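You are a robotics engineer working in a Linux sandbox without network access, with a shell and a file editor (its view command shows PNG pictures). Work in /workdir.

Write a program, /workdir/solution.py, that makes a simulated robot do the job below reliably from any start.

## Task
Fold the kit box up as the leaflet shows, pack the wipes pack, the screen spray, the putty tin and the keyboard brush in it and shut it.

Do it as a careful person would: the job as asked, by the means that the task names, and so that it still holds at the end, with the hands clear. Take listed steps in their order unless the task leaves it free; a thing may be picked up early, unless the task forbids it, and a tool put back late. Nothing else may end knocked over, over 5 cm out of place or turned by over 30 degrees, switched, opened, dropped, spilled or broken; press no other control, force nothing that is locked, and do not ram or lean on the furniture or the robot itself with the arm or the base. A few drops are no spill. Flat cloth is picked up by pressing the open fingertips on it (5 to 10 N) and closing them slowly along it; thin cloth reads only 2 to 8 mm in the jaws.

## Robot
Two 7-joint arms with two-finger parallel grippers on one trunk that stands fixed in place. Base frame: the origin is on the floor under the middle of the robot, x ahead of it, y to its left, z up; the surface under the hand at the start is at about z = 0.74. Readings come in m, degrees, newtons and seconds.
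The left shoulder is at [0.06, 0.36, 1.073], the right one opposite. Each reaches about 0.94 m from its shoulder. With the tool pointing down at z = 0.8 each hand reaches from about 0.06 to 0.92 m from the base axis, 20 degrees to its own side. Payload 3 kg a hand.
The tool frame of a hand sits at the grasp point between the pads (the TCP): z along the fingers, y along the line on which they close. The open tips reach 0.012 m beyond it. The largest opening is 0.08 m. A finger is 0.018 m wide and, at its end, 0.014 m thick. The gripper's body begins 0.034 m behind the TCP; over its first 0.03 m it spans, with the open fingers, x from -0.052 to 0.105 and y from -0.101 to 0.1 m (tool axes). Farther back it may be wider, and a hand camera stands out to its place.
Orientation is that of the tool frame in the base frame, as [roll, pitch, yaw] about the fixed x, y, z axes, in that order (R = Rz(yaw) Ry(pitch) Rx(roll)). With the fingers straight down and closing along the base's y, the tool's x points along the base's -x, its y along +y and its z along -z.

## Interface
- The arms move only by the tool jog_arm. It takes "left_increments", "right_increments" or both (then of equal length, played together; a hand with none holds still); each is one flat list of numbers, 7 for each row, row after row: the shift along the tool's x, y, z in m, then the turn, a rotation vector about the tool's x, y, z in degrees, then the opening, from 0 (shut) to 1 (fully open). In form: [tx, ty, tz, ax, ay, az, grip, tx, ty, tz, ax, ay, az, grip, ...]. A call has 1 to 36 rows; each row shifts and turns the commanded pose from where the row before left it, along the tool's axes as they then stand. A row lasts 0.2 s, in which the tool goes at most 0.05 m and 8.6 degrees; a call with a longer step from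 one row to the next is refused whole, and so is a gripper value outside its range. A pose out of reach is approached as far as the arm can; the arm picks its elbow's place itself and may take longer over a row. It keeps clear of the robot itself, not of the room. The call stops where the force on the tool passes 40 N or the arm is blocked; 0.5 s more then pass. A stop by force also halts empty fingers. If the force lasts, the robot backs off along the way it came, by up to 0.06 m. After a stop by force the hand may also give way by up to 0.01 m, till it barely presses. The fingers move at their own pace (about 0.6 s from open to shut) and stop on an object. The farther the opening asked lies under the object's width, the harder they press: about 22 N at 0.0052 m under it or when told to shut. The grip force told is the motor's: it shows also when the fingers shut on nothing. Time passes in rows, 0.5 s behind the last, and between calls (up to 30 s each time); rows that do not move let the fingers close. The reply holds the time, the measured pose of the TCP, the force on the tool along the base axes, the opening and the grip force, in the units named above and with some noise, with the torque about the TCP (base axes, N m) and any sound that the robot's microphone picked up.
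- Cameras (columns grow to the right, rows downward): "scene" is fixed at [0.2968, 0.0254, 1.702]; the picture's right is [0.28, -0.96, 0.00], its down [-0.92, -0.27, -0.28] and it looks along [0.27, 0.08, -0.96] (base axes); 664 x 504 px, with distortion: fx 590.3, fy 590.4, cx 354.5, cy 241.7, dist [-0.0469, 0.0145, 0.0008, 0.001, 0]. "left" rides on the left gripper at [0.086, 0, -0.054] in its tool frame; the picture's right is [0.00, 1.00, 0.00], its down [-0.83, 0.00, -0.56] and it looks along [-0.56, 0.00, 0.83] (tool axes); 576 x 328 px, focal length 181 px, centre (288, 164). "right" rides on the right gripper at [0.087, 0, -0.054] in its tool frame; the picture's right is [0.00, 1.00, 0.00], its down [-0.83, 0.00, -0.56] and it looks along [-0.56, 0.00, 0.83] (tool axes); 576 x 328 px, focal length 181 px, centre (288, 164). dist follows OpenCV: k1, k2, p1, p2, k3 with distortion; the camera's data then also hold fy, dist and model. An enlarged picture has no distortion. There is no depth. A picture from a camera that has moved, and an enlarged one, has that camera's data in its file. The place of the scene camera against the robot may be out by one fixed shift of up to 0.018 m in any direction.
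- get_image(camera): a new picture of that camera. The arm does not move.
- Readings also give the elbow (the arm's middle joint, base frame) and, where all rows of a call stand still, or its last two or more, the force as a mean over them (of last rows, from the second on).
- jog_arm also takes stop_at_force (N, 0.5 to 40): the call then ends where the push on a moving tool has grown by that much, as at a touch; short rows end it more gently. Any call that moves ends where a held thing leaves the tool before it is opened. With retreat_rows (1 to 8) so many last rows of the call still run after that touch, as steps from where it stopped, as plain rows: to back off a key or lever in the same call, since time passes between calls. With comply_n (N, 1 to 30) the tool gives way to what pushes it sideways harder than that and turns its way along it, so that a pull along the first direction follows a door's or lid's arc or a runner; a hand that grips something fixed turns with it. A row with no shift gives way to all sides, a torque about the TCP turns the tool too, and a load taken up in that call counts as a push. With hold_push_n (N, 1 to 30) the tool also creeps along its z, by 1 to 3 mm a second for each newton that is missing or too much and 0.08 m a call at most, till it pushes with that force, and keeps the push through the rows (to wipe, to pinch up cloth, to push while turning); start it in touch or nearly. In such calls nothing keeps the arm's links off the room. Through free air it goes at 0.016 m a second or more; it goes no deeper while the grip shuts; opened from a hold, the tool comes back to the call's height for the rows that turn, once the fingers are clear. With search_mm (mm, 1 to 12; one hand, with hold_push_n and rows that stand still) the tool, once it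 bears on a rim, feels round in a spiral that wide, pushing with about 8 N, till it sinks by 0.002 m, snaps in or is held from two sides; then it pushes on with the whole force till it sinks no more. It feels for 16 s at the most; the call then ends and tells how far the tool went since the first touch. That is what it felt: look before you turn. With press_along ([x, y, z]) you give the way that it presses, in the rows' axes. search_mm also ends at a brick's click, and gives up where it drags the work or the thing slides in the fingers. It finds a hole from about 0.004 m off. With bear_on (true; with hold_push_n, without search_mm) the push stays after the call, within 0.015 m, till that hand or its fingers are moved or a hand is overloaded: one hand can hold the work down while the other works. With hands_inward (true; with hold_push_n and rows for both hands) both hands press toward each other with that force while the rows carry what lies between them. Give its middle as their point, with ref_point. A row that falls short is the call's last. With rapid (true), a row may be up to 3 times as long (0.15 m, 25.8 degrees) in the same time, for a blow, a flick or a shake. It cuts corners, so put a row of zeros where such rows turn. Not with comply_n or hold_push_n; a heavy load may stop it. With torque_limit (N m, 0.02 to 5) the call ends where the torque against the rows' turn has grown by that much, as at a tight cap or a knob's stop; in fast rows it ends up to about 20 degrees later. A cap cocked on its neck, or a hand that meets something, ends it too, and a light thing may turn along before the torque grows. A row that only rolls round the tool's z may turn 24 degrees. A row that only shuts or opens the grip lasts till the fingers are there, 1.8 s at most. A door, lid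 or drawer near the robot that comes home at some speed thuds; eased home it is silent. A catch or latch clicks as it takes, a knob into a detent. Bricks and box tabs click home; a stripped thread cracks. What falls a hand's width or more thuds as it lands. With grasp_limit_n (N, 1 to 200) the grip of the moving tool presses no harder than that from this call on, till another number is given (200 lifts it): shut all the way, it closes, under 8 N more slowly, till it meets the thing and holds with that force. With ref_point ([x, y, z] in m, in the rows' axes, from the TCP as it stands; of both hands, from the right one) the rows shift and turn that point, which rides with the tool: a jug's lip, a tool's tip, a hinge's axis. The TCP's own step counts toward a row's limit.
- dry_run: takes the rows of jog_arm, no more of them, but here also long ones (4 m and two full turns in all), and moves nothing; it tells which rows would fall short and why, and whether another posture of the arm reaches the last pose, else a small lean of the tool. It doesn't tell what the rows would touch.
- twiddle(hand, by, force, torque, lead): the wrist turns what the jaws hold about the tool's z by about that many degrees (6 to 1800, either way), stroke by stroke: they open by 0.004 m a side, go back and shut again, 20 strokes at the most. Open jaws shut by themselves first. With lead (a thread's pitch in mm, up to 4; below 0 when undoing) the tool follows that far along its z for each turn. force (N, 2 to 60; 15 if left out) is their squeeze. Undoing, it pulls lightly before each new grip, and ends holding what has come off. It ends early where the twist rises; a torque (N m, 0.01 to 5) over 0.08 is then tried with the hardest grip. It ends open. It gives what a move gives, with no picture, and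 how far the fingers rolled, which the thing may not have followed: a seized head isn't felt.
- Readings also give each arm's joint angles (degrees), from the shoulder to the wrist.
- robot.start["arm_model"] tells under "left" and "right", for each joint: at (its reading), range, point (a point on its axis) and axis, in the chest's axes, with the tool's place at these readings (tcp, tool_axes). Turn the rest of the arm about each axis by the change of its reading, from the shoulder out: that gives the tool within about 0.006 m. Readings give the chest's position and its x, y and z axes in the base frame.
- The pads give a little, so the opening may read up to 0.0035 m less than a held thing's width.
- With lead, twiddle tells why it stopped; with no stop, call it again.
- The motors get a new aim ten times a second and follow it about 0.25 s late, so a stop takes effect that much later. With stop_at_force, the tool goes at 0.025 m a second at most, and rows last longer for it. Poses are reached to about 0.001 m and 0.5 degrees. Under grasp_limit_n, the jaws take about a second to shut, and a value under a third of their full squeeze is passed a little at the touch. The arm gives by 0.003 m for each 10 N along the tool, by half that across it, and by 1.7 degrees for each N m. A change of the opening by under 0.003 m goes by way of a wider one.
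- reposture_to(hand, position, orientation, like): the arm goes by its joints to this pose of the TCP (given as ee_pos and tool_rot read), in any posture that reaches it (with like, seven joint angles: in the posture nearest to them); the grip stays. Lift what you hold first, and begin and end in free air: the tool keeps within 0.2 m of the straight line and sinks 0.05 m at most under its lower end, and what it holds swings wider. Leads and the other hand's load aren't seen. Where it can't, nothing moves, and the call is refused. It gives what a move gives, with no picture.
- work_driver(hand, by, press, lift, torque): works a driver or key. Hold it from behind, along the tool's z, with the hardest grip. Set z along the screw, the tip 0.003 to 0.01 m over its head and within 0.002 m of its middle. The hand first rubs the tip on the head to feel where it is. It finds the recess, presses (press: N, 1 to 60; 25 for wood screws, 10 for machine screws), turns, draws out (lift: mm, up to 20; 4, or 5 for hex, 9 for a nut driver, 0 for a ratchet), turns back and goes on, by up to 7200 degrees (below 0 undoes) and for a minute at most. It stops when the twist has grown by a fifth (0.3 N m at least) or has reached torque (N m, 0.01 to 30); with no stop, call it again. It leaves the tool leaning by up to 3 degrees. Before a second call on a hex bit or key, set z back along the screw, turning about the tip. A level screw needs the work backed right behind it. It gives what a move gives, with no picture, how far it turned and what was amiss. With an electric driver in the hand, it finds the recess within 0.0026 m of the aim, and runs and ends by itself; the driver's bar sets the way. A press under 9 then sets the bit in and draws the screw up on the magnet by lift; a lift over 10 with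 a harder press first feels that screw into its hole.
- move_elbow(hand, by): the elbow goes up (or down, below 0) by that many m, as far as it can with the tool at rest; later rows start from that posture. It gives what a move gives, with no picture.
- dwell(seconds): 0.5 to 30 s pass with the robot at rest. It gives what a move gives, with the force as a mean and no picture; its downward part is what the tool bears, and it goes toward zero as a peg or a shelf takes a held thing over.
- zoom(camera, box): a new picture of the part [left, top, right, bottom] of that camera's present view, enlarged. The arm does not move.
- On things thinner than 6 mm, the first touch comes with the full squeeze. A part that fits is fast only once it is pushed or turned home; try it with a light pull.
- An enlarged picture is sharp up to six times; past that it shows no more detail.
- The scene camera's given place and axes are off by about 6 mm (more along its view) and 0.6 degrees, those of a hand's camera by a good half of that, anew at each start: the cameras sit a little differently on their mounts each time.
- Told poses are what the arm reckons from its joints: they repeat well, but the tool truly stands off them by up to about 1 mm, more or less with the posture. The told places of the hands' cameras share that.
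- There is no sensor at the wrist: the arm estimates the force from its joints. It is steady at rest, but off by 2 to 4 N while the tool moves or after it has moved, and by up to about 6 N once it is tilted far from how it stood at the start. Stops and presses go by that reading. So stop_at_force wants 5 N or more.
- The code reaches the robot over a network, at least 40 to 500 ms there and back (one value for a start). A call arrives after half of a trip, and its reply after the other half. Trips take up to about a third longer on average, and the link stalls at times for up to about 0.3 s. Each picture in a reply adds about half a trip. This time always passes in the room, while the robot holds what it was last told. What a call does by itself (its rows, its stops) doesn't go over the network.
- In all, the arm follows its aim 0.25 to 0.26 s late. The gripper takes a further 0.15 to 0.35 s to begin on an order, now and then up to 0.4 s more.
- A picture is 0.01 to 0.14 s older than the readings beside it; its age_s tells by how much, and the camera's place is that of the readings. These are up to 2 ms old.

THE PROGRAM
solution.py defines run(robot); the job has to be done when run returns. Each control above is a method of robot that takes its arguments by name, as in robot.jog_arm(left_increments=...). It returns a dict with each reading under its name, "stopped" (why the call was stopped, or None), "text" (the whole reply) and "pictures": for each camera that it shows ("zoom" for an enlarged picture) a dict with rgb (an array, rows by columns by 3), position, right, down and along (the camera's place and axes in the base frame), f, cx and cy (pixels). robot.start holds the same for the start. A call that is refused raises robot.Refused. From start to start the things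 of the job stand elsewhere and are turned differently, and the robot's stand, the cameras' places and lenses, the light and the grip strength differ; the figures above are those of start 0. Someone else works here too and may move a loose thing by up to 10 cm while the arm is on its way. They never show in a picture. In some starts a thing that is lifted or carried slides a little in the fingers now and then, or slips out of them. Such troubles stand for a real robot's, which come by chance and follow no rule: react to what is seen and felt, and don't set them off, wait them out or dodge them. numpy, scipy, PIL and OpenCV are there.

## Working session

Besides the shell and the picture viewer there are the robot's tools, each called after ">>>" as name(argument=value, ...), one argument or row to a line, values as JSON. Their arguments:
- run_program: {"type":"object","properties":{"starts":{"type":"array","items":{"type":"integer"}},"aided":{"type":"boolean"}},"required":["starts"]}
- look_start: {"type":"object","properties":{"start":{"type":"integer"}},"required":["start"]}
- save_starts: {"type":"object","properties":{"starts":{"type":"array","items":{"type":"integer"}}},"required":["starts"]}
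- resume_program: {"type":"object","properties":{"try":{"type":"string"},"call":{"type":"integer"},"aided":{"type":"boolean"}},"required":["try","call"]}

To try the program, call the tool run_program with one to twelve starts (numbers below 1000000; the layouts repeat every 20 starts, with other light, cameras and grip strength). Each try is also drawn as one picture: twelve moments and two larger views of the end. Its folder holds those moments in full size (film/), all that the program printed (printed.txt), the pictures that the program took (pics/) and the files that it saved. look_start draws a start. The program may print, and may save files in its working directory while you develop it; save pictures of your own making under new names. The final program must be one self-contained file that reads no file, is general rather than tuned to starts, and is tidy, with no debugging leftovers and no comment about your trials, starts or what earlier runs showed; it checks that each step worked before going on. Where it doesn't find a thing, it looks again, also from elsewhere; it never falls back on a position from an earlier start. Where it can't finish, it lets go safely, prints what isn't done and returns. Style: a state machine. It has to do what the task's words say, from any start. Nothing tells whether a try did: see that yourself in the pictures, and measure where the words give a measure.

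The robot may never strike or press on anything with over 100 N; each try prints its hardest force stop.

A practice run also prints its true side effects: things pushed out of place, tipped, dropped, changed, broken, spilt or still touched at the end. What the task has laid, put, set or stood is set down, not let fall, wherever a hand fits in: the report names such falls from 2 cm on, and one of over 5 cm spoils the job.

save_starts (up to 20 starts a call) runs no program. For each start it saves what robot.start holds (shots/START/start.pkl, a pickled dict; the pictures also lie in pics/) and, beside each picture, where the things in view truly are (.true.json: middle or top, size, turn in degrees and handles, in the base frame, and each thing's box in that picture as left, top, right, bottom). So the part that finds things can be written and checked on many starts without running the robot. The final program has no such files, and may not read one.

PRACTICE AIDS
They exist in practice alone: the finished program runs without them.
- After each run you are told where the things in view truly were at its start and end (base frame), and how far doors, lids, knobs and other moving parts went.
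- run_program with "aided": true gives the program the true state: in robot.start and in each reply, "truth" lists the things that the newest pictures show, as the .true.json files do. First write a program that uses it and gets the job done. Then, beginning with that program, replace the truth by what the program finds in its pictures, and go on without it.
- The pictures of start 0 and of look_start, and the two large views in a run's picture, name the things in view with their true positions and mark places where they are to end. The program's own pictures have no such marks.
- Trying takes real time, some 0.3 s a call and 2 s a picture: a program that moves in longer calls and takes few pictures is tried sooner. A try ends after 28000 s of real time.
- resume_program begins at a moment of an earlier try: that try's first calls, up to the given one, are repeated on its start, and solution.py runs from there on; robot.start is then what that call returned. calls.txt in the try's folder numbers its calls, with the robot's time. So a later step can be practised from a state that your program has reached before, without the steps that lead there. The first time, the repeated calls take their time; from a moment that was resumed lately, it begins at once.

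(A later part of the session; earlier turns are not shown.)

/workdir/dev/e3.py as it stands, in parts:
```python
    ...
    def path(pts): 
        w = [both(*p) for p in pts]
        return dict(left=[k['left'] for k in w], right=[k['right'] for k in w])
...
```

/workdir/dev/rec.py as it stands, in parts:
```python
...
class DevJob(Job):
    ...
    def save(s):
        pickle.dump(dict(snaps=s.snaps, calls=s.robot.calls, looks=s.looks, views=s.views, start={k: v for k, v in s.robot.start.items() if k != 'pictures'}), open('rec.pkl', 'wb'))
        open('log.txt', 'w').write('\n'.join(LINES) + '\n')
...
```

>>> run_program(
  starts=[180,181,182,183,184,185,186,187,188,189],
)

```text
start 180: the program ran to its end; ended at 649 s after 383 calls; force stops 0; side effects: none; picture: runs/118_start180/film.png
truly, at the start (base frame, m): kit box middle [0.513, 0.023, 0.741], turned 28.0 degrees; wipes pack middle [0.713, 0.143, 0.75], turned -73.0 degrees; kit box inside top [0.512, 0.024, 0.743], turned 28.0 degrees; screen spray middle [0.709, 0.276, 0.75], turned -50.0 degrees; putty tin middle [0.733, -0.043, 0.75], turned 69.0 degrees; keyboard brush middle [0.739, 0.05, 0.749], turned -169.0 degrees; kit box inner wall middle [0.591, -0.122, 0.741], turned to 0.0 degrees (shut 90.0, open 0.0); kit box wall top middle [0.578, -0.098, 0.741], turned to -0.0 degrees (shut 90.0, open 0.0); kit box front wall middle [0.564, -0.073, 0.741], turned to -0.0 degrees (shut 90.0, open 0.0); kit box left front ear middle [0.474, -0.123, 0.741], turned to -0.0 degrees (shut 90.0, open 0.0); kit box right front ear middle [0.656, -0.025, 0.741], turned to -0.0 degrees (shut 90.0, open 0.0); kit box left side middle [0.422, -0.027, 0.741], turned to 0.0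 degrees (shut 90.0, open 0.0); kit box right side middle [0.604, 0.072, 0.741], turned to -0.0 degrees (shut 90.0, open 0.0); folded teal t-shirt middle [0.564, -0.429, 0.769], turned -89.0 degrees; folded teal t-shirt middle [0.569, -0.422, 0.75], turned -91.0 degrees; kit box right lid wing middle [0.493, 0.257, 0.741], turned to 0.0 degrees (shut 90.0, open 0.0)
truly, at the end (base frame, m): kit box inside top [0.536, -0.049, 0.743], turned -7.0 degrees; kit box wall top middle [0.527, -0.131, 0.791], turned to 88.1 degrees (shut 90.0, open 0.0); kit box lid middle [0.537, -0.046, 0.787], turned to 92.1 degrees (shut 90.0, open 0.0); kit box inner wall middle [0.527, -0.127, 0.767], turned to 91.1 degrees (shut 90.0, open 0.0); kit box front wall middle [0.526, -0.134, 0.766], turned to 89.4 degrees (shut 90.0, open 0.0); kit box left lid wing middle [0.462, -0.039, 0.768], turned to 87.8 degrees (shut 90.0, open 0.0); kit box left side middle [0.458, -0.041, 0.766], turned to 89.5 degrees (shut 90.0, open 0.0); kit box right side middle [0.615, -0.06, 0.766], turned to 89.5 degrees (shut 90.0, open 0.0); kit box back wall middle [0.546, 0.033, 0.766], turned to 90.4 degrees (shut 90.0, open 0.0); folded teal t-shirt middle [0.564, -0.429, 0.769], turned -89.0 degrees; folded teal t-shirt middle [0.569, -0.422, 0.75], turned -91.0 degrees; box leaflet middle [0.899, 0.03, 0.873], turned -91.0 degrees
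truly, parts that move: kit box inner wall turns from 90 (shut) to 0 (open) degrees: 0 at the start, 0 to 110.7 on the way, 91.1 at the end; kit box wall top turns from 90 (shut) to 0 (open) degrees: -0 at the start, -0 to 90 on the way, 88.1 at the end; kit box front wall turns from 90 (shut) to 0 (open) degrees: -0 at the start, -0 to 90.5 on the way, 89.4 at the end; kit box left front ear turns from 90 (shut) to 0 (open) degrees: -0 at the start, -44.6 to 141.9 on the way, 89.6 at the end; kit box right front ear turns from 90 (shut) to 0 (open) degrees: -0 at the start, -37.1 to 138.1 on the way, 89.6 at the end; kit box left side turns from 90 (shut) to 0 (open) degrees: 0 at the start, 0 to 152.5 on the way, 89.5 at the end; kit box right side turns from 90 (shut) to 0 (open) degrees: -0 at the start, -0 to 150.4 on the way, 89.5 at the end; kit box right lid wing turns from 90 (shut) to 0 (open) degrees: 0 at the start, 0 to 172 on the way, 92.2 at the end

start 181: the program ran to its end; ended at 744 s after 410 calls; force stops 0; side effects: none; picture: runs/118_start181/film.png
truly, at the start (base frame, m): kit box middle [0.563, 0.041, 0.741], turned -6.0 degrees; wipes pack middle [0.794, 0.116, 0.75], turned 81.0 degrees; kit box inside top [0.563, 0.043, 0.743], turned -6.0 degrees; screen spray middle [0.781, 0.29, 0.75], turned 24.0 degrees; putty tin middle [0.743, -0.104, 0.75], turned -140.0 degrees; keyboard brush middle [0.803, -0.006, 0.749], turned -148.0 degrees; kit box left lid wing middle [0.493, 0.265, 0.741], turned to 0.0 degrees (shut 90.0, open 0.0); folded teal t-shirt middle [0.614, -0.379, 0.769], turned -89.0 degrees; kit box left back ear middle [0.472, 0.16, 0.741], turned to 0.0 degrees (shut 90.0, open 0.0);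 folded teal t-shirt middle [0.619, -0.372, 0.75], turned -91.0 degrees; kit box lid middle [0.586, 0.252, 0.741], turned to 0.0 degrees (shut 90.0, open 0.0); kit box lid flap middle [0.596, 0.351, 0.741], turned to 0.0 degrees (shut 90.0, open 0.0); kit box inner wall middle [0.546, -0.122, 0.741], turned to 0.0 degrees (shut 90.0, open 0.0); kit box back wall middle [0.575, 0.149, 0.741], turned to -0.0 degrees (shut 90.0, open 0.0); kit box wall top middle [0.549, -0.095, 0.741], turned to -0.0 degrees (shut 90.0, open 0.0); kit box right front ear middle [0.655, -0.079, 0.741], turned to -0.0 degrees (shut 90.0, open 0.0)
truly, at the end (base frame, m): kit box wall top middle [0.522, -0.15, 0.791], turned to 89.1 degrees (shut 90.0, open 0.0); kit box lid middle [0.532, -0.065, 0.787], turned to 92.1 degrees (shut 90.0, open 0.0); kit box inner wall middle [0.522, -0.146, 0.766], turned to 90.0 degrees (shut 90.0, open 0.0); kit box front wall middle [0.521, -0.154, 0.766], turned to 89.4 degrees (shut 90.0, open 0.0); kit box left lid wing middle [0.458, -0.058, 0.768], turned to 87.8 degrees (shut 90.0, open 0.0); kit box right side middle [0.61, -0.08, 0.766], turned to 89.5 degrees (shut 90.0, open 0.0); kit box left side middle [0.453, -0.06, 0.766], turned to 89.5 degrees (shut 90.0, open 0.0); kit box back wall middle [0.542, 0.013, 0.766], turned to 90.3 degrees (shut 90.0, open 0.0); folded teal t-shirt middle [0.614, -0.379, 0.769], turned -89.0 degrees; folded teal t-shirt middle [0.619, -0.372, 0.75], turned -91.0 degrees; box leaflet middle [0.973, 0.09, 0.873], turned -83.0 degrees
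truly, parts that move: kit box left lid wing turns from 90 (shut) to 0 (open) degrees: 0 at the start, 0 to 99.1 on the way, 87.8 at the end; kit box left back ear turns from 90 (shut) to 0 (open) degrees: 0 at the start, -37 to 172 on the way, 89.9 at the end; kit box lid turns from 90 (shut) to 0 (open) degrees: 0 at the start, -2.7 to 92.1 on the way, 92.1 at the end; kit box lid flap turns from 90 (shut) to 0 (open) degrees: 0 at the start, 0 to 172 on the way, 98.2 at the end; kit box inner wall turns from 90 (shut) to 0 (open) degrees: 0 at the start, 0 to 110 on the way, 90 at the end; kit box back wall turns from 90 (shut) to 0 (open) degrees: -0 at the start, -3.8 to 90.5 on the way, 90.3 at the end; kit box wall top turns from 90 (shut) to 0 (open) degrees: -0 at the start, -0 to 97.3 on the way, 89.1 at the end; kit box right front ear turns from 90 (shut) to 0 (open) degrees: -0 at the start, -37.5 to 137.5 on the way, 89.6 at the end

start 182: the program ran to its end; ended at 625 s after 390 calls; force stops 0; side effects: none; picture: runs/118_start182/film.png
truly, at the start (base frame, m): kit box middle [0.528, 0.044, 0.741], turned 30.0 degrees; wipes pack middle [0.736, 0.197, 0.75], turned 42.0 degrees; kit box inside top [0.527, 0.046, 0.743], turned 30.0 degrees; screen spray middle [0.747, 0.323, 0.75], turned 133.0 degrees; putty tin middle [0.744, -0.018, 0.75], turned 27.0 degrees; keyboard brush middle [0.758, 0.065, 0.749], turned -41.0 degrees; kit box lid flap middle [0.371, 0.313, 0.741], turned to 0.0 degrees (shut 90.0, open 0.0); kit box lid middle [0.421, 0.228, 0.741], turned to -0.0 degrees (shut 90.0, open 0.0); kit box right lid wing middle [0.5, 0.278, 0.741], turned to 0.0 degrees (shut 90.0, open 0.0); kit box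 left lid wing middle [0.339, 0.183, 0.741], turned to 0.0 degrees (shut 90.0, open 0.0); kit box back wall middle [0.473, 0.138, 0.741], turned to -0.0 degrees (shut 90.0, open 0.0); kit box right back ear middle [0.563, 0.19, 0.741], turned to 0.0 degrees (shut 90.0, open 0.0); kit box inner wall middle [0.611, -0.097, 0.741], turned to 0.0 degrees (shut 90.0, open 0.0); kit box left back ear middle [0.384, 0.086, 0.741], turned to 0.0 degrees (shut 90.0, open 0.0); kit box wall top middle [0.597, -0.074, 0.741], turned to -0.0 degrees (shut 90.0, open 0.0); kit box front wall middle [0.583, -0.05, 0.741], turned to -0.0 degrees (shut 90.0, open 0.0)
truly, at the end (base frame, m): kit box inside top [0.533, -0.056, 0.743], turned -7.0 degrees; kit box wall top middle [0.523, -0.138, 0.791], turned to 89.1 degrees (shut 90.0, open 0.0); kit box lid middle [0.534, -0.053, 0.787], turned to 92.1 degrees (shut 90.0, open 0.0); kit box inner wall middle [0.523, -0.134, 0.766], turned to 90.1 degrees (shut 90.0, open 0.0); kit box front wall middle [0.523, -0.141, 0.766], turned to 89.4 degrees (shut 90.0, open 0.0); kit box left lid wing middle [0.459, -0.046, 0.768], turned to 87.8 degrees (shut 90.0, open 0.0); kit box right side middle [0.612, -0.067, 0.766], turned to 89.5 degrees (shut 90.0, open 0.0); kit box left side middle [0.454, -0.047, 0.766], turned to 89.5 degrees (shut 90.0, open 0.0); kit box back wall middle [0.543, 0.026, 0.766], turned to 90.3 degrees (shut 90.0, open 0.0); folded teal t-shirt middle [0.564, -0.379, 0.769], turned -89.0 degrees; folded teal t-shirt middle [0.569, -0.372, 0.75], turned -91.0 degrees; box leaflet middle [0.927, 0.094, 0.873], turned -89.0 degrees
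truly, parts that move: kit box lid flap turns from 90 (shut) to 0 (open) degrees: 0 at the start, 0 to 172 on the way, 97.8 at the end; kit box lid turns from 90 (shut) to 0 (open) degrees: -0 at the start, -3.1 to 92.1 on the way, 92.1 at the end; kit box right lid wing turns from 90 (shut) to 0 (open) degrees: 0 at the start, -0.1 to 172 on the way, 92.1 at the end; kit box left lid wing turns from 90 (shut) to 0 (open) degrees: 0 at the start, 0 to 99 on the way, 87.8 at the end; kit box back wall turns from 90 (shut) to 0 (open) degrees: -0 at the start, -6.5 to 90.5 on the way, 90.3 at the end; kit box right back ear turns from 90 (shut) to 0 (open) degrees: 0 at the start, -39.8 to 172 on the way, 82.8 at the end; kit box inner wall turns from 90 (shut) to 0 (open) degrees: 0 at the start, 0 to 109.6 on the way, 90.1 at the end; kit box left back ear turns from 90 (shut) to 0 (open) degrees: 0 at the start, -32.7 to 172 on the way, 90.1 at the end

start 183: the program ran to its end; ended at 731 s after 390 calls; force stops 0; side effects: none; picture: runs/118_start183/film.png
truly, at the start (base frame, m): kit box middle [0.422, -0.013, 0.741], turned 18.0 degrees; wipes pack middle [0.614, 0.031, 0.75], turned 116.0 degrees; kit box inside top [0.421, -0.012, 0.743], turned 18.0 degrees; screen spray middle [0.608, 0.134, 0.75], turned -77.0 degrees; putty tin middle [0.513, -0.254, 0.75], turned 88.0 degrees; keyboard brush middle [0.638, -0.227, 0.749], turned -102.0 degrees; kit box right back ear middle [0.487, 0.122, 0.741], turned to 0.0 degrees (shut 90.0, open 0.0); kit box right side middle [0.521, 0.019, 0.741], turned to -0.0 degrees (shut 90.0, open 0.0); box leaflet middle [0.812, 0.033, 0.873], turned -93.0 degrees; kit box right lid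 wing middle [0.444, 0.221, 0.741], turned to 0.0 degrees (shut 90.0, open 0.0); kit box back wall middle [0.388, 0.09, 0.741], turned to -0.0 degrees (shut 90.0, open 0.0); kit box right front ear middle [0.555, -0.085, 0.741], turned to -0.0 degrees (shut 90.0, open 0.0); kit box lid middle [0.356, 0.189, 0.741], turned to 0.0 degrees (shut 90.0, open 0.0); folded teal t-shirt middle [0.464, -0.479, 0.769], turned -89.0 degrees; folded teal t-shirt middle [0.469, -0.473, 0.75], turned -91.0 degrees; kit box inner wall middle [0.473, -0.169, 0.741], turned to 0.0 degrees (shut 90.0, open 0.0)
truly, at the end (base frame, m): kit box wall top middle [0.483, -0.255, 0.791], turned to 88.1 degrees (shut 90.0, open 0.0); kit box lid middle [0.493, -0.17, 0.787], turned to 92.1 degrees (shut 90.0, open 0.0); kit box inner wall middle [0.483, -0.251, 0.767], turned to 91.0 degrees (shut 90.0, open 0.0); kit box front wall middle [0.482, -0.258, 0.766], turned to 89.4 degrees (shut 90.0, open 0.0); kit box left lid wing middle [0.418, -0.163, 0.768], turned to 87.8 degrees (shut 90.0, open 0.0); kit box right side middle [0.571, -0.184, 0.766], turned to 89.5 degrees (shut 90.0, open 0.0); kit box left side middle [0.414, -0.165, 0.766], turned to 89.5 degrees (shut 90.0, open 0.0); kit box back wall middle [0.502, -0.091, 0.766], turned to 90.4 degrees (shut 90.0, open 0.0); folded teal t-shirt middle [0.464, -0.479, 0.769], turned -89.0 degrees; folded teal t-shirt middle [0.469, -0.473, 0.75], turned -91.0 degrees; box leaflet middle [0.812, 0.033, 0.873], turned -93.0 degrees
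truly, parts that move: kit box right back ear turns from 90 (shut) to 0 (open) degrees: 0 at the start, -35.9 to 172 on the way, 89.9 at the end; kit box right side turns from 90 (shut) to 0 (open) degrees: -0 at the start, -0 to 150 on the way, 89.5 at the end; kit box right lid wing turns from 90 (shut) to 0 (open) degrees: 0 at the start, -0.1 to 172 on the way, 92.8 at the end; kit box back wall turns from 90 (shut) to 0 (open) degrees: -0 at the start, -7.7 to 90.5 on the way, 90.4 at the end; kit box right front ear turns from 90 (shut) to 0 (open) degrees: -0 at the start, -35.3 to 139.8 on the way, 89.6 at the end; kit box lid turns from 90 (shut) to 0 (open) degrees: 0 at the start, -3.5 to 92.1 on the way, 92.1 at the end; kit box inner wall turns from 90 (shut) to 0 (open) degrees: 0 at the start, 0 to 111.2 on the way, 91 at the end; kit box lid flap turns from 90 (shut) to 0 (open) degrees: 0 at the start, 0 to 172 on the way, 98.3 at the end

start 184: the program ran to its end; ended at 656 s after 402 calls; force stops 0; side effects: none; picture: runs/118_start184/film.png
truly, at the start (base frame, m): kit box middle [0.556, -0.033, 0.741], turned 25.0 degrees; wipes pack middle [0.774, 0.111, 0.75], turned 108.0 degrees; kit box inside top [0.556, -0.031, 0.743], turned 25.0 degrees; screen spray middle [0.63, 0.227, 0.75], turned -128.0 degrees; putty tin middle [0.828, -0.188, 0.75], turned -162.0 degrees; keyboard brush middle [0.752, -0.04, 0.749], turned 124.0 degrees; kit box right lid wing middle [0.55, 0.202, 0.741], turned to 0.0 degrees (shut 90.0, open 0.0); kit box inner wall middle [0.626, -0.181, 0.741], turned to 0.0 degrees (shut 90.0, open 0.0); kit box wall top middle [0.614, -0.156, 0.741], turned to -0.0 degrees (shut 90.0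, open 0.0); kit box front wall middle [0.602, -0.131, 0.741], turned to -0.0 degrees (shut 90.0, open 0.0); kit box lid middle [0.467, 0.16, 0.741], turned to -0.0 degrees (shut 90.0, open 0.0); kit box left front ear middle [0.509, -0.176, 0.741], turned to -0.0 degrees (shut 90.0, open 0.0); kit box lid flap middle [0.425, 0.249, 0.741], turned to 0.0 degrees (shut 90.0, open 0.0); kit box right back ear middle [0.604, 0.109, 0.741], turned to 0.0 degrees (shut 90.0, open 0.0); kit box right front ear middle [0.697, -0.089, 0.741], turned to -0.0 degrees (shut 90.0, open 0.0); kit box back wall middle [0.51, 0.066, 0.741], turned to -0.0 degrees (shut 90.0, open 0.0)
truly, at the end (base frame, m): kit box inside top [0.519, -0.131, 0.743], turned -8.0 degrees; kit box wall top middle [0.508, -0.213, 0.791], turned to 88.9 degrees (shut 90.0, open 0.0); kit box lid middle [0.519, -0.128, 0.787], turned to 92.1 degrees (shut 90.0, open 0.0); kit box inner wall middle [0.508, -0.209, 0.766], turned to 90.2 degrees (shut 90.0, open 0.0); kit box front wall middle [0.507, -0.216, 0.766], turned to 89.4 degrees (shut 90.0, open 0.0); kit box left lid wing middle [0.444, -0.121, 0.768], turned to 87.8 degrees (shut 90.0, open 0.0); kit box left side middle [0.44, -0.122, 0.766], turned to 89.5 degrees (shut 90.0, open 0.0); kit box right side middle [0.597, -0.143, 0.766], turned to 90.2 degrees (shut 90.0, open 0.0); kit box back wall middle [0.529, -0.049, 0.766], turned to 90.3 degrees (shut 90.0, open 0.0); folded teal t-shirt middle [0.614, -0.479, 0.769], turned -89.0 degrees; folded teal t-shirt middle [0.619, -0.472, 0.75], turned -91.0 degrees; box leaflet middle [0.953, 0.078, 0.873], turned -88.0 degrees
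truly, parts that move: kit box right lid wing turns from 90 (shut) to 0 (open) degrees: 0 at the start, 0 to 172 on the way, 92.2 at the end; kit box inner wall turns from 90 (shut) to 0 (open) degrees: 0 at the start, 0 to 104.1 on the way, 90.2 at the end; kit box wall top turns from 90 (shut) to 0 (open) degrees: -0 at the start, -0 to 93.4 on the way, 88.9 at the end; kit box front wall turns from 90 (shut) to 0 (open) degrees: -0 at the start, -0 to 90.5 on the way, 89.4 at the end; kit box lid turns from 90 (shut) to 0 (open) degrees: -0 at the start, -3.1 to 92.1 on the way, 92.1 at the end; kit box left front ear turns from 90 (shut) to 0 (open) degrees: -0 at the start, -27.8 to 144 on the way, 89.6 at the end; kit box lid flap turns from 90 (shut) to 0 (open) degrees: 0 at the start, 0 to 172 on the way, 97.9 at the end; kit box right back ear turns from 90 (shut) to 0 (open) degrees: 0 at the start, -47.3 to 168.2 on the way, 85.7 at the end

start 185: the program ran to its end; ended at 666 s after 399 calls; force stops 0; side effects: none; picture: runs/118_start185/film.png
truly, at the start (base frame, m): kit box middle [0.416, -0.025, 0.741], turned -18.0 degrees; wipes pack middle [0.655, 0.117, 0.75], turned 100.0 degrees; kit box inside top [0.417, -0.024, 0.743], turned -18.0 degrees; screen spray middle [0.666, 0.241, 0.75], turned -11.0 degrees; putty tin middle [0.603, -0.117, 0.75], turned -88.0 degrees; keyboard brush middle [0.681, -0.043, 0.749], turned 9.0 degrees; kit box right front ear middle [0.482, -0.161, 0.741], turned to -0.0 degrees (shut 90.0, open 0.0); kit box right side middle [0.515, -0.056, 0.741], turned to -0.0 degrees (shut 90.0, open 0.0); kit box inner wall middle [0.367, -0.182, 0.741], turned to 0.0 degrees (shut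 90.0, open 0.0); kit box wall top middle [0.375, -0.156, 0.741], turned to -0.0 degrees (shut 90.0, open 0.0); kit box front wall middle [0.384, -0.129, 0.741], turned to -0.0 degrees (shut 90.0, open 0.0); folded teal t-shirt middle [0.514, -0.479, 0.769], turned -89.0 degrees; folded teal t-shirt middle [0.519, -0.473, 0.75], turned -91.0 degrees; kit box lid flap middle [0.51, 0.271, 0.741], turned to 0.0 degrees (shut 90.0, open 0.0); kit box lid middle [0.48, 0.177, 0.741], turned to 0.0 degrees (shut 90.0, open 0.0); kit box right lid wing middle [0.57, 0.152, 0.741], turned to 0.0 degrees (shut 90.0, open 0.0)
truly, at the end (base frame, m): kit box inside top [0.501, -0.157, 0.743], turned -7.0 degrees; kit box wall top middle [0.491, -0.239, 0.791], turned to 88.9 degrees (shut 90.0, open 0.0); kit box lid middle [0.502, -0.154, 0.787], turned to 92.0 degrees (shut 90.0, open 0.0); kit box inner wall middle [0.491, -0.235, 0.766], turned to 90.3 degrees (shut 90.0, open 0.0); kit box front wall middle [0.49, -0.242, 0.766], turned to 89.4 degrees (shut 90.0, open 0.0); kit box left lid wing middle [0.427, -0.147, 0.768], turned to 87.8 degrees (shut 90.0, open 0.0); kit box left side middle [0.422, -0.149, 0.766], turned to 89.5 degrees (shut 90.0, open 0.0); kit box right side middle [0.58, -0.169, 0.766], turned to 89.5 degrees (shut 90.0, open 0.0); kit box back wall middle [0.512, -0.075, 0.766], turned to 90.4 degrees (shut 90.0, open 0.0); folded teal t-shirt middle [0.514, -0.479, 0.769], turned -89.0 degrees; folded teal t-shirt middle [0.519, -0.473, 0.75], turned -91.0 degrees; box leaflet middle [0.87, -0.003, 0.873], turned -90.0 degrees
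truly, parts that move: kit box right front ear turns from 90 (shut) to 0 (open) degrees: -0 at the start, -37.2 to 138.2 on the way, 89.6 at the end; kit box right side turns from 90 (shut) to 0 (open) degrees: -0 at the start, -0 to 150.5 on the way, 89.5 at the end; kit box inner wall turns from 90 (shut) to 0 (open) degrees: 0 at the start, 0 to 107.3 on the way, 90.3 at the end; kit box wall top turns from 90 (shut) to 0 (open) degrees: -0 at the start, -0 to 96.5 on the way, 88.9 at the end; kit box front wall turns from 90 (shut) to 0 (open) degrees: -0 at the start, -0 to 90.6 on the way, 89.4 at the end; kit box lid flap turns from 90 (shut) to 0 (open) degrees: 0 at the start, 0 to 172 on the way, 97.8 at the end; kit box lid turns from 90 (shut) to 0 (open) degrees: 0 at the start, -2.6 to 92.1 on the way, 92 at the end; kit box right lid wing turns from 90 (shut) to 0 (open) degrees: 0 at the start, 0 to 172 on the way, 92.2 at the end

start 186: the program ran to its end; ended at 777 s after 471 calls; force stops 0; side effects: none; picture: runs/118_start186/film.png
truly, at the start (base frame, m): kit box middle [0.437, 0.152, 0.741], turned -19.0 degrees; wipes pack middle [0.673, 0.162, 0.75], turned -25.0 degrees; kit box inside top [0.437, 0.153, 0.743], turned -19.0 degrees; screen spray middle [0.684, 0.267, 0.75], turned -118.0 degrees; putty tin middle [0.668, -0.069, 0.75], turned -42.0 degrees; keyboard brush middle [0.586, 0.046, 0.749], turned 2.0 degrees; kit box lid flap middle [0.538, 0.446, 0.741], turned to -0.0 degrees (shut 90.0, open 0.0); kit box lid middle [0.505, 0.353, 0.741], turned to -0.0 degrees (shut 90.0, open 0.0); kit box right lid wing middle [0.595, 0.325, 0.741], turned to 0.0 degrees (shut 90.0, open 0.0); kit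 box left lid wing middle [0.418, 0.386, 0.741], turned to 0.0 degrees (shut 90.0, open 0.0); kit box right front ear middle [0.499, 0.014, 0.741], turned to -0.0 degrees (shut 90.0, open 0.0); kit box inner wall middle [0.383, -0.003, 0.741], turned to -0.0 degrees (shut 90.0, open 0.0); kit box back wall middle [0.472, 0.255, 0.741], turned to -0.0 degrees (shut 90.0, open 0.0); folded teal t-shirt middle [0.514, -0.379, 0.769], turned -89.0 degrees; kit box wall top middle [0.392, 0.023, 0.741], turned to -0.0 degrees (shut 90.0, open 0.0); kit box right back ear middle [0.57, 0.221, 0.741], turned to 0.0 degrees (shut 90.0, open 0.0)
truly, at the end (base frame, m): kit box inside top [0.535, -0.04, 0.743], turned -7.0 degrees; kit box wall top middle [0.525, -0.122, 0.791], turned to 88.2 degrees (shut 90.0, open 0.0); kit box lid middle [0.536, -0.037, 0.787], turned to 92.1 degrees (shut 90.0, open 0.0); kit box inner wall middle [0.526, -0.118, 0.767], turned to 91.0 degrees (shut 90.0, open 0.0); kit box front wall middle [0.525, -0.125, 0.766], turned to 89.4 degrees (shut 90.0, open 0.0); kit box left lid wing middle [0.461, -0.03, 0.768], turned to 87.8 degrees (shut 90.0, open 0.0); kit box left side middle [0.456, -0.032, 0.766], turned to 89.5 degrees (shut 90.0, open 0.0); kit box right side middle [0.614, -0.051, 0.766], turned to 89.8 degrees (shut 90.0, open 0.0); kit box back wall middle [0.545, 0.042, 0.766], turned to 90.4 degrees (shut 90.0, open 0.0); folded teal t-shirt middle [0.514, -0.379, 0.769], turned -89.0 degrees; folded teal t-shirt middle [0.519, -0.372, 0.75], turned -91.0 degrees; box leaflet middle [0.865, 0.107, 0.873], turned -95.0 degrees
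truly, parts that move: kit box lid flap turns from 90 (shut) to 0 (open) degrees: -0 at the start, -0 to 172 on the way, 97.9 at the end; kit box lid turns from 90 (shut) to 0 (open) degrees: -0 at the start, -1.4 to 92.1 on the way, 92.1 at the end; kit box right lid wing turns from 90 (shut) to 0 (open) degrees: 0 at the start, 0 to 172 on the way, 92.3 at the end; kit box left lid wing turns from 90 (shut) to 0 (open) degrees: 0 at the start, -0.1 to 95.3 on the way, 87.8 at the end; kit box right front ear turns from 90 (shut) to 0 (open) degrees: -0 at the start, -48.2 to 137.7 on the way, 89.6 at the end; kit box inner wall turns from 90 (shut) to 0 (open) degrees: -0 at the start, -0 to 110.3 on the way, 91 at the end; kit box back wall turns from 90 (shut) to 0 (open) degrees: -0 at the start, -9.7 to 90.5 on the way, 90.4 at the end; kit box wall top turns from 90 (shut) to 0 (open) degrees: -0 at the start, -0 to 97.3 on the way, 88.2 at the end

start 187: the program ran to its end; ended at 643 s after 409 calls; force stops 1, the hardest at 40 N; side effects: none; picture: runs/118_start187/film.png
truly, at the start (base frame, m): kit box middle [0.516, -0.04, 0.741], turned 22.0 degrees; wipes pack middle [0.726, -0.031, 0.75], turned 154.0 degrees; kit box inside top [0.516, -0.038, 0.743], turned 22.0 degrees; screen spray middle [0.737, 0.121, 0.75], turned 179.0 degrees; putty tin middle [0.727, -0.116, 0.75], turned 95.0 degrees; keyboard brush middle [0.732, -0.187, 0.749], turned 143.0 degrees; kit box right lid wing middle [0.522, 0.195, 0.741], turned to 0.0 degrees (shut 90.0, open 0.0); kit box right back ear middle [0.572, 0.099, 0.741], turned to 0.0 degrees (shut 90.0, open 0.0); kit box inner wall middle [0.578, -0.192, 0.741], turned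 to 0.0 degrees (shut 90.0, open 0.0); kit box left front ear middle [0.462, -0.181, 0.741], turned to -0.0 degrees (shut 90.0, open 0.0); kit box wall top middle [0.568, -0.166, 0.741], turned to -0.0 degrees (shut 90.0, open 0.0); kit box front wall middle [0.557, -0.141, 0.741], turned to -0.0 degrees (shut 90.0, open 0.0); kit box lid middle [0.437, 0.157, 0.741], turned to 0.0 degrees (shut 90.0, open 0.0); kit box left side middle [0.42, -0.079, 0.741], turned to -0.0 degrees (shut 90.0, open 0.0); kit box lid flap middle [0.399, 0.248, 0.741], turned to 0.0 degrees (shut 90.0, open 0.0); kit box right front ear middle [0.654, -0.103, 0.741], turned to -0.0 degrees (shut 90.0, open 0.0)
truly, at the end (base frame, m): kit box inside top [0.527, -0.077, 0.743], turned -7.0 degrees; kit box wall top middle [0.517, -0.159, 0.791], turned to 88.5 degrees (shut 90.0, open 0.0); kit box lid middle [0.528, -0.074, 0.787], turned to 92.1 degrees (shut 90.0, open 0.0); kit box inner wall middle [0.518, -0.156, 0.766], turned to 90.6 degrees (shut 90.0, open 0.0); kit box front wall middle [0.517, -0.163, 0.766], turned to 89.4 degrees (shut 90.0, open 0.0); kit box left lid wing middle [0.453, -0.068, 0.768], turned to 87.8 degrees (shut 90.0, open 0.0); kit box left side middle [0.449, -0.069, 0.766], turned to 89.5 degrees (shut 90.0, open 0.0); kit box right side middle [0.606, -0.088, 0.766], turned to 89.5 degrees (shut 90.0, open 0.0); kit box back wall middle [0.537, 0.004, 0.766], turned to 90.3 degrees (shut 90.0, open 0.0); box leaflet middle [0.918, -0.092, 0.873], turned -96.0 degrees; folded teal t-shirt middle [0.564, -0.529, 0.769], turned -89.0 degrees; folded teal t-shirt middle [0.569, -0.523, 0.75], turned -91.0 degrees
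truly, parts that move: kit box right lid wing turns from 90 (shut) to 0 (open) degrees: 0 at the start, -0.1 to 172 on the way, 91.7 at the end; kit box right back ear turns from 90 (shut) to 0 (open) degrees: 0 at the start, -45 to 170.1 on the way, 89.9 at the end; kit box inner wall turns from 90 (shut) to 0 (open) degrees: 0 at the start, 0 to 109.2 on the way, 90.6 at the end; kit box left front ear turns from 90 (shut) to 0 (open) degrees: -0 at the start, -27.8 to 139.9 on the way, 89.6 at the end; kit box wall top turns from 90 (shut) to 0 (open) degrees: -0 at the start, -0 to 96.5 on the way, 88.5 at the end; kit box front wall turns from 90 (shut) to 0 (open) degrees: -0 at the start, -0 to 91.1 on the way, 89.4 at the end; kit box lid turns from 90 (shut) to 0 (open) degrees: 0 at the start, -3.2 to 92.1 on the way, 92.1 at the end; kit box left side turns from 90 (shut) to 0 (open) degrees: -0 at the start, -0.2 to 148.1 on the way, 89.5 at the end

start 188: the program ran to its end; ended at 620 s after 383 calls; force stops 0; side effects: none; picture: runs/118_start188/film.png
truly, at the start (base frame, m): kit box middle [0.433, -0.017, 0.741], turned 15.0 degrees; wipes pack middle [0.66, 0.134, 0.75], turned 96.0 degrees; kit box inside top [0.432, -0.015, 0.743], turned 15.0 degrees; screen spray middle [0.61, 0.242, 0.75], turned 168.0 degrees; putty tin middle [0.66, -0.122, 0.75], turned -165.0 degrees; keyboard brush middle [0.652, 0.004, 0.749], turned -122.0 degrees; kit box right front ear middle [0.561, -0.095, 0.741], turned to -0.0 degrees (shut 90.0, open 0.0); kit box inner wall middle [0.476, -0.175, 0.741], turned to 0.0 degrees (shut 90.0, open 0.0); kit box wall top middle [0.469, -0.149, 0.741], turned to -0.0 degrees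 (shut 90.0, open 0.0); kit box front wall middle [0.461, -0.122, 0.741], turned to -0.0 degrees (shut 90.0, open 0.0); kit box right lid wing middle [0.466, 0.216, 0.741], turned to 0.0 degrees (shut 90.0, open 0.0); kit box right back ear middle [0.504, 0.115, 0.741], turned to 0.0 degrees (shut 90.0, open 0.0); kit box right side middle [0.532, 0.011, 0.741], turned to -0.0 degrees (shut 90.0, open 0.0); kit box lid middle [0.376, 0.188, 0.741], turned to -0.0 degrees (shut 90.0, open 0.0); box leaflet middle [0.858, 0.02, 0.873], turned -87.0 degrees; kit box lid flap middle [0.35, 0.283, 0.741], turned to 0.0 degrees (shut 90.0, open 0.0)
truly, at the end (base frame, m): kit box inside top [0.504, -0.145, 0.743], turned -8.0 degrees; kit box wall top middle [0.492, -0.227, 0.791], turned to 89.7 degrees (shut 90.0, open 0.0); kit box lid middle [0.504, -0.142, 0.787], turned to 92.1 degrees (shut 90.0, open 0.0); kit box inner wall middle [0.493, -0.223, 0.766], turned to 89.4 degrees (shut 90.0, open 0.0); kit box front wall middle [0.492, -0.23, 0.766], turned to 89.4 degrees (shut 90.0, open 0.0); kit box left lid wing middle [0.429, -0.134, 0.768], turned to 87.8 degrees (shut 90.0, open 0.0); kit box right side middle [0.582, -0.157, 0.766], turned to 89.5 degrees (shut 90.0, open 0.0); kit box left side middle [0.425, -0.136, 0.766], turned to 89.5 degrees (shut 90.0, open 0.0); kit box back wall middle [0.515, -0.063, 0.766], turned to 90.4 degrees (shut 90.0, open 0.0); folded teal t-shirt middle [0.514, -0.429, 0.769], turned -89.0 degrees; folded teal t-shirt middle [0.519, -0.422, 0.75], turned -91.0 degrees; box leaflet middle [0.858, 0.02, 0.873], turned -87.0 degrees
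truly, parts that move: kit box right front ear turns from 90 (shut) to 0 (open) degrees: -0 at the start, -37.3 to 137.9 on the way, 89.6 at the end; kit box inner wall turns from 90 (shut) to 0 (open) degrees: 0 at the start, 0 to 109.1 on the way, 89.4 at the end; kit box wall top turns from 90 (shut) to 0 (open) degrees: -0 at the start, -0 to 97.6 on the way, 89.7 at the end; kit box front wall turns from 90 (shut) to 0 (open) degrees: -0 at the start, -0 to 90.6 on the way, 89.4 at the end; kit box right lid wing turns from 90 (shut) to 0 (open) degrees: 0 at the start, -0.1 to 172 on the way, 92.2 at the end; kit box right back ear turns from 90 (shut) to 0 (open) degrees: 0 at the start, -37.9 to 172 on the way, 89 at the end; kit box right side turns from 90 (shut) to 0 (open) degrees: -0 at the start, -0 to 150.5 on the way, 89.5 at the end; kit box lid turns from 90 (shut) to 0 (open) degrees: -0 at the start, -2.5 to 92.1 on the way, 92.1 at the end

start 189: the program ran to its end; ended at 719 s after 387 calls; force stops 0; side effects: none; picture: runs/118_start189/film.png
truly, at the start (base frame, m): kit box middle [0.545, -0.061, 0.741], turned 32.0 degrees; wipes pack middle [0.768, -0.113, 0.75], turned 76.0 degrees; kit box inside top [0.544, -0.059, 0.743], turned 32.0 degrees; screen spray middle [0.656, 0.221, 0.75], turned 176.0 degrees; putty tin middle [0.758, -0.241, 0.75], turned -95.0 degrees; keyboard brush middle [0.799, 0.189, 0.749], turned -65.0 degrees; kit box left front ear middle [0.515, -0.209, 0.741], turned to -0.0 degrees (shut 90.0, open 0.0); kit box front wall middle [0.602, -0.153, 0.741], turned to -0.0 degrees (shut 90.0, open 0.0); kit box wall top middle [0.617, -0.177, 0.741], turned to -0.0 degrees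 (shut 90.0, open 0.0); kit box inner wall middle [0.631, -0.2, 0.741], turned to -0.0 degrees (shut 90.0, open 0.0); kit box left side middle [0.457, -0.115, 0.741], turned to 0.0 degrees (shut 90.0, open 0.0); kit box right front ear middle [0.691, -0.1, 0.741], turned to -0.0 degrees (shut 90.0, open 0.0); kit box right lid wing middle [0.511, 0.172, 0.741], turned to 0.0 degrees (shut 90.0, open 0.0); kit box right side middle [0.633, -0.006, 0.741], turned to -0.0 degrees (shut 90.0, open 0.0); kit box left back ear middle [0.4, -0.023, 0.741], turned to 0.0 degrees (shut 90.0, open 0.0); kit box back wall middle [0.488, 0.032, 0.741], turned to -0.0 degrees (shut 90.0, open 0.0)
truly, at the end (base frame, m): kit box inside top [0.515, -0.179, 0.743], turned -7.0 degrees; kit box wall top middle [0.504, -0.261, 0.791], turned to 88.5 degrees (shut 90.0, open 0.0); kit box lid middle [0.515, -0.176, 0.787], turned to 92.1 degrees (shut 90.0, open 0.0); kit box inner wall middle [0.505, -0.257, 0.766], turned to 90.6 degrees (shut 90.0, open 0.0); kit box front wall middle [0.504, -0.264, 0.766], turned to 89.4 degrees (shut 90.0, open 0.0); kit box left lid wing middle [0.44, -0.168, 0.768], turned to 87.8 degrees (shut 90.0, open 0.0); kit box right side middle [0.593, -0.19, 0.766], turned to 89.5 degrees (shut 90.0, open 0.0); kit box left side middle [0.436, -0.17, 0.766], turned to 89.6 degrees (shut 90.0, open 0.0); kit box back wall middle [0.525, -0.097, 0.766], turned to 90.4 degrees (shut 90.0, open 0.0); folded teal t-shirt middle [0.614, -0.479, 0.769], turned -89.0 degrees; folded teal t-shirt middle [0.619, -0.473, 0.75], turned -91.0 degrees; box leaflet middle [0.98, 0.007, 0.873], turned -80.0 degrees
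truly, parts that move: kit box left front ear turns from 90 (shut) to 0 (open) degrees: -0 at the start, -36 to 136.2 on the way, 89.6 at the end; kit box front wall turns from 90 (shut) to 0 (open) degrees: -0 at the start, -0 to 90.5 on the way, 89.4 at the end; kit box wall top turns from 90 (shut) to 0 (open) degrees: -0 at the start, -0 to 97.2 on the way, 88.5 at the end; kit box inner wall turns from 90 (shut) to 0 (open) degrees: -0 at the start, -0 to 109.6 on the way, 90.6 at the end; kit box left side turns from 90 (shut) to 0 (open) degrees: 0 at the start, 0 to 150.3 on the way, 89.6 at the end; kit box right front ear turns from 90 (shut) to 0 (open) degrees: -0 at the start, -37.2 to 140.1 on the way, 89.6 at the end; kit box right lid wing turns from 90 (shut) to 0 (open) degrees: 0 at the start, -0.1 to 172 on the way, 92.6 at the end; kit box right side turns from 90 (shut) to 0 (open) degrees: -0 at the start, -0 to 150.5 on the way, 89.5 at the end
```

```bash
cd /workdir && python tmp/endm.py 118 x; for d in runs/118_*; do echo "$d $(cat $d/printed.txt | cut -c1-150)"; done
```

```text
runs/118_start180 
runs/118_start181 
runs/118_start182 
runs/118_start183 
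runs/118_start184 
runs/118_start185 
runs/118_start186 
runs/118_start187 
runs/118_start188 
runs/118_start189 
```

View /workdir/tmp/a.png

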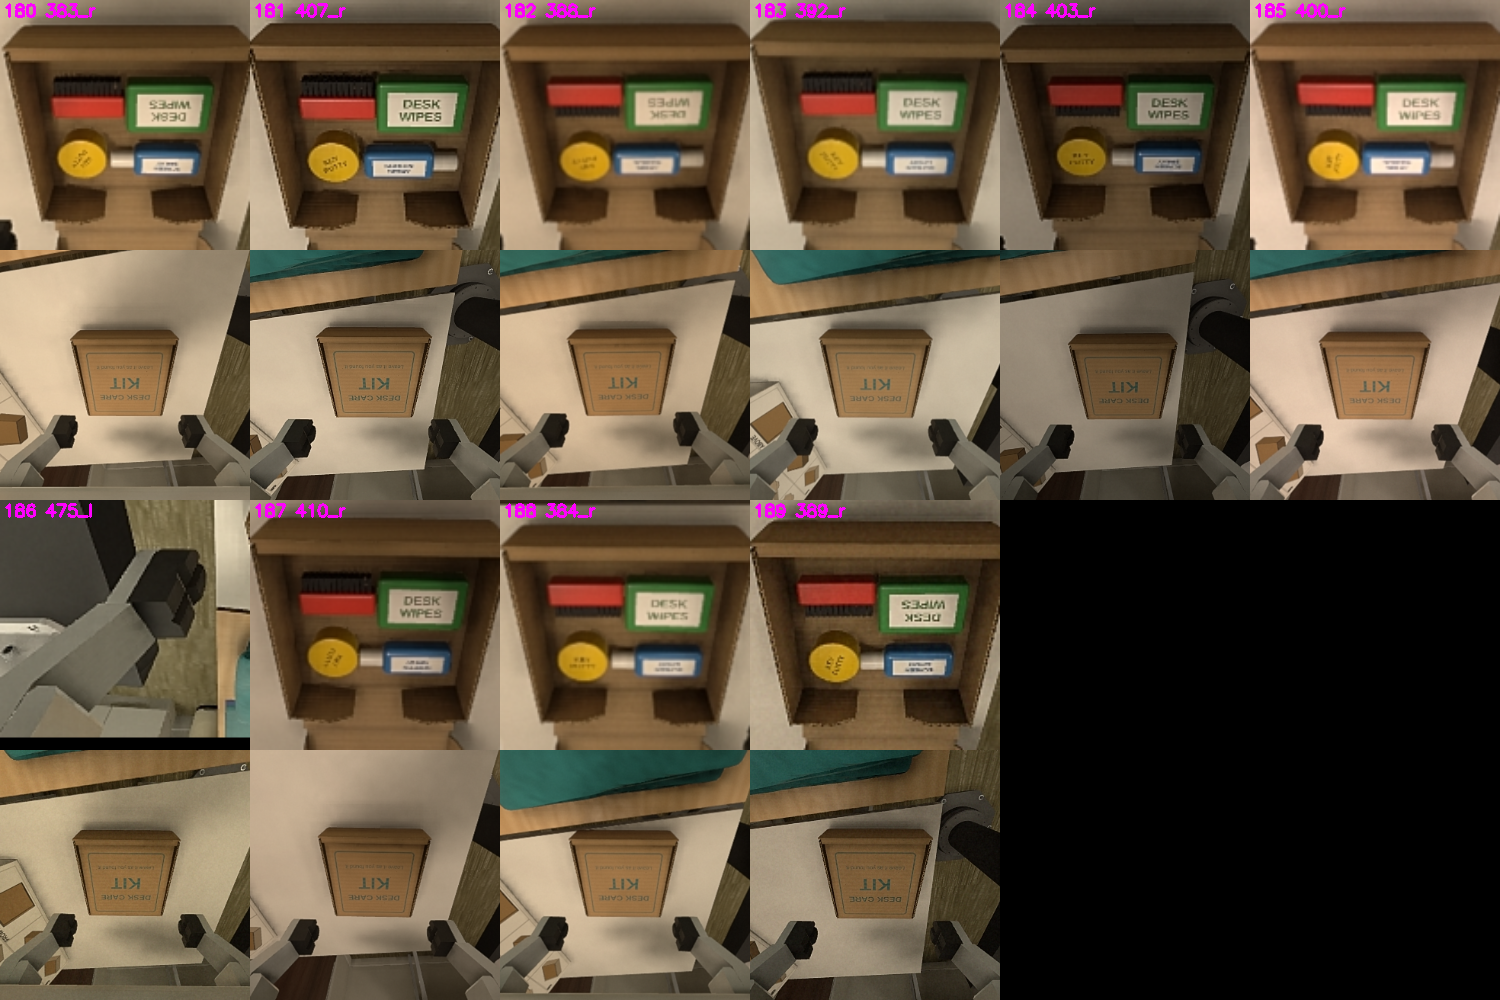

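```bash
cd /workdir && ls runs/118_start186/pics | tail -14 | tr '\n' ' '; python - <<'EOF'
from PIL import Image
import glob, os, numpy as np
ps = sorted(glob.glob('runs/118_start186/pics/4[5-9][0-9]_right.png'))
print([os.path.basename(p) for p in ps])
ims = [np.array(Image.open(p).convert('RGB'))[:, 138:438] for p in ps[-6:]]
Image.fromarray(np.concatenate(ims, 1)).resize((250 * len(ims), 273)).save('tmp/a.png')
EOF
grep -n "40 N\|limit" runs/118_start187/calls.txt | cut -c1-200 | head -3; head -3 runs/118_start187/calls.txt | cut -c1-200
```

```text
480_right.json 480_right.png 487_left.json 487_left.png 488_right.json 488_right.png 492_left.json 492_left.png 493_right.json 493_right.png 518_left.json 518_left.png 519_right.json 519_right.png ['476_right.png', '480_right.png', '488_right.png', '493_right.png']
1 4.7 s reposture_to
2 9.5 s reposture_to
3 9.5 s get_image
```

View /workdir/tmp/a.png

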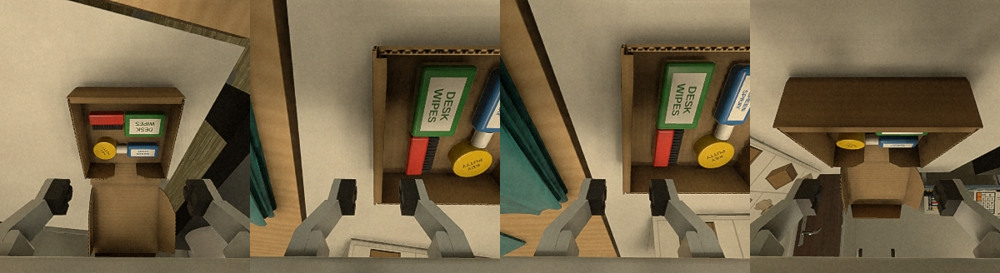

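```bash
cd /workdir && python - <<'EOF'
import ast, re, collections
src = open('solution.py').read(); t = ast.parse(src)
words = collections.Counter(re.findall(r'[A-Za-z_]\w*', src))
names = set()
for n in ast.walk(t):
    if isinstance(n, (ast.FunctionDef, ast.ClassDef)): names.add(n.name)
    if isinstance(n, ast.Name) and isinstance(n.ctx, ast.Store): names.add(n.id)
    if isinstance(n, ast.alias): names.add((n.asname or n.name).split('.')[0])
    if isinstance(n, ast.Attribute) and isinstance(n.ctx, ast.Store): names.add(n.attr)
print('used once:', [n for n in names if words[n] < 2])
for f in ast.walk(t):
    if isinstance(f, ast.FunctionDef):
        st = {n.id for n in ast.walk(f) if isinstance(n, ast.Name) and isinstance(n.ctx, ast.Store)} | {a.arg for a in f.args.args}
        ld = {n.id for n in ast.walk(f) if isinstance(n, ast.Name) and isinstance(n.ctx, ast.Load)}
        if st - ld - {'_', 'self'}: print(f.name, st - ld - {'_', 'self'})
import builtins
known = names | {a.arg for f in ast.walk(t) if isinstance(f, (ast.FunctionDef, ast.Lambda)) for a in f.args.args + f.args.kwonlyargs + [x for x in (f.args.vararg, f.args.kwarg) if x]} | set(dir(builtins)) | {h.name for h in ast.walk(t) if isinstance(h, ast.ExceptHandler)}
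print('undefined:', {n.id for n in ast.walk(t) if isinstance(n, ast.Name)} - known)
EOF
sed -n 1,16p solution.py; grep -n "#" solution.py | grep -v "# ----" | cut -c1-150; grep -n "print(" solution.py; cmp solution.py tmp/final_118.py
```

```text
used once: []
undefined: set()
"""Folds the kit box, packs the wipes, spray, putty and brush into it and shuts it.

Lengths are in mm and angles in degrees. In the box frame the origin lies on the table under the
middle of the base, y runs toward the lid, x away from the robot and z up.
"""
import contextlib
import math
import re
from collections import Counter, namedtuple

import cv2
import numpy as np
from scipy.optimize import least_squares
from scipy.spatial.transform import Rotation

HANDS = ('left', 'right')
642:# In packing order. Each has its length along x; body is its coloured part and trim the rest.
935:# After a trouble in a state: the folds that are measured again, and the state that goes on if it is another.
995:                print(f"{state.replace('_', ' ')}: {trouble}")
1001:                    print(f"not done: {self.troubled.replace('_', ' ')} and the steps after it")
1109:                print(f'letting go: {trouble}')
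```

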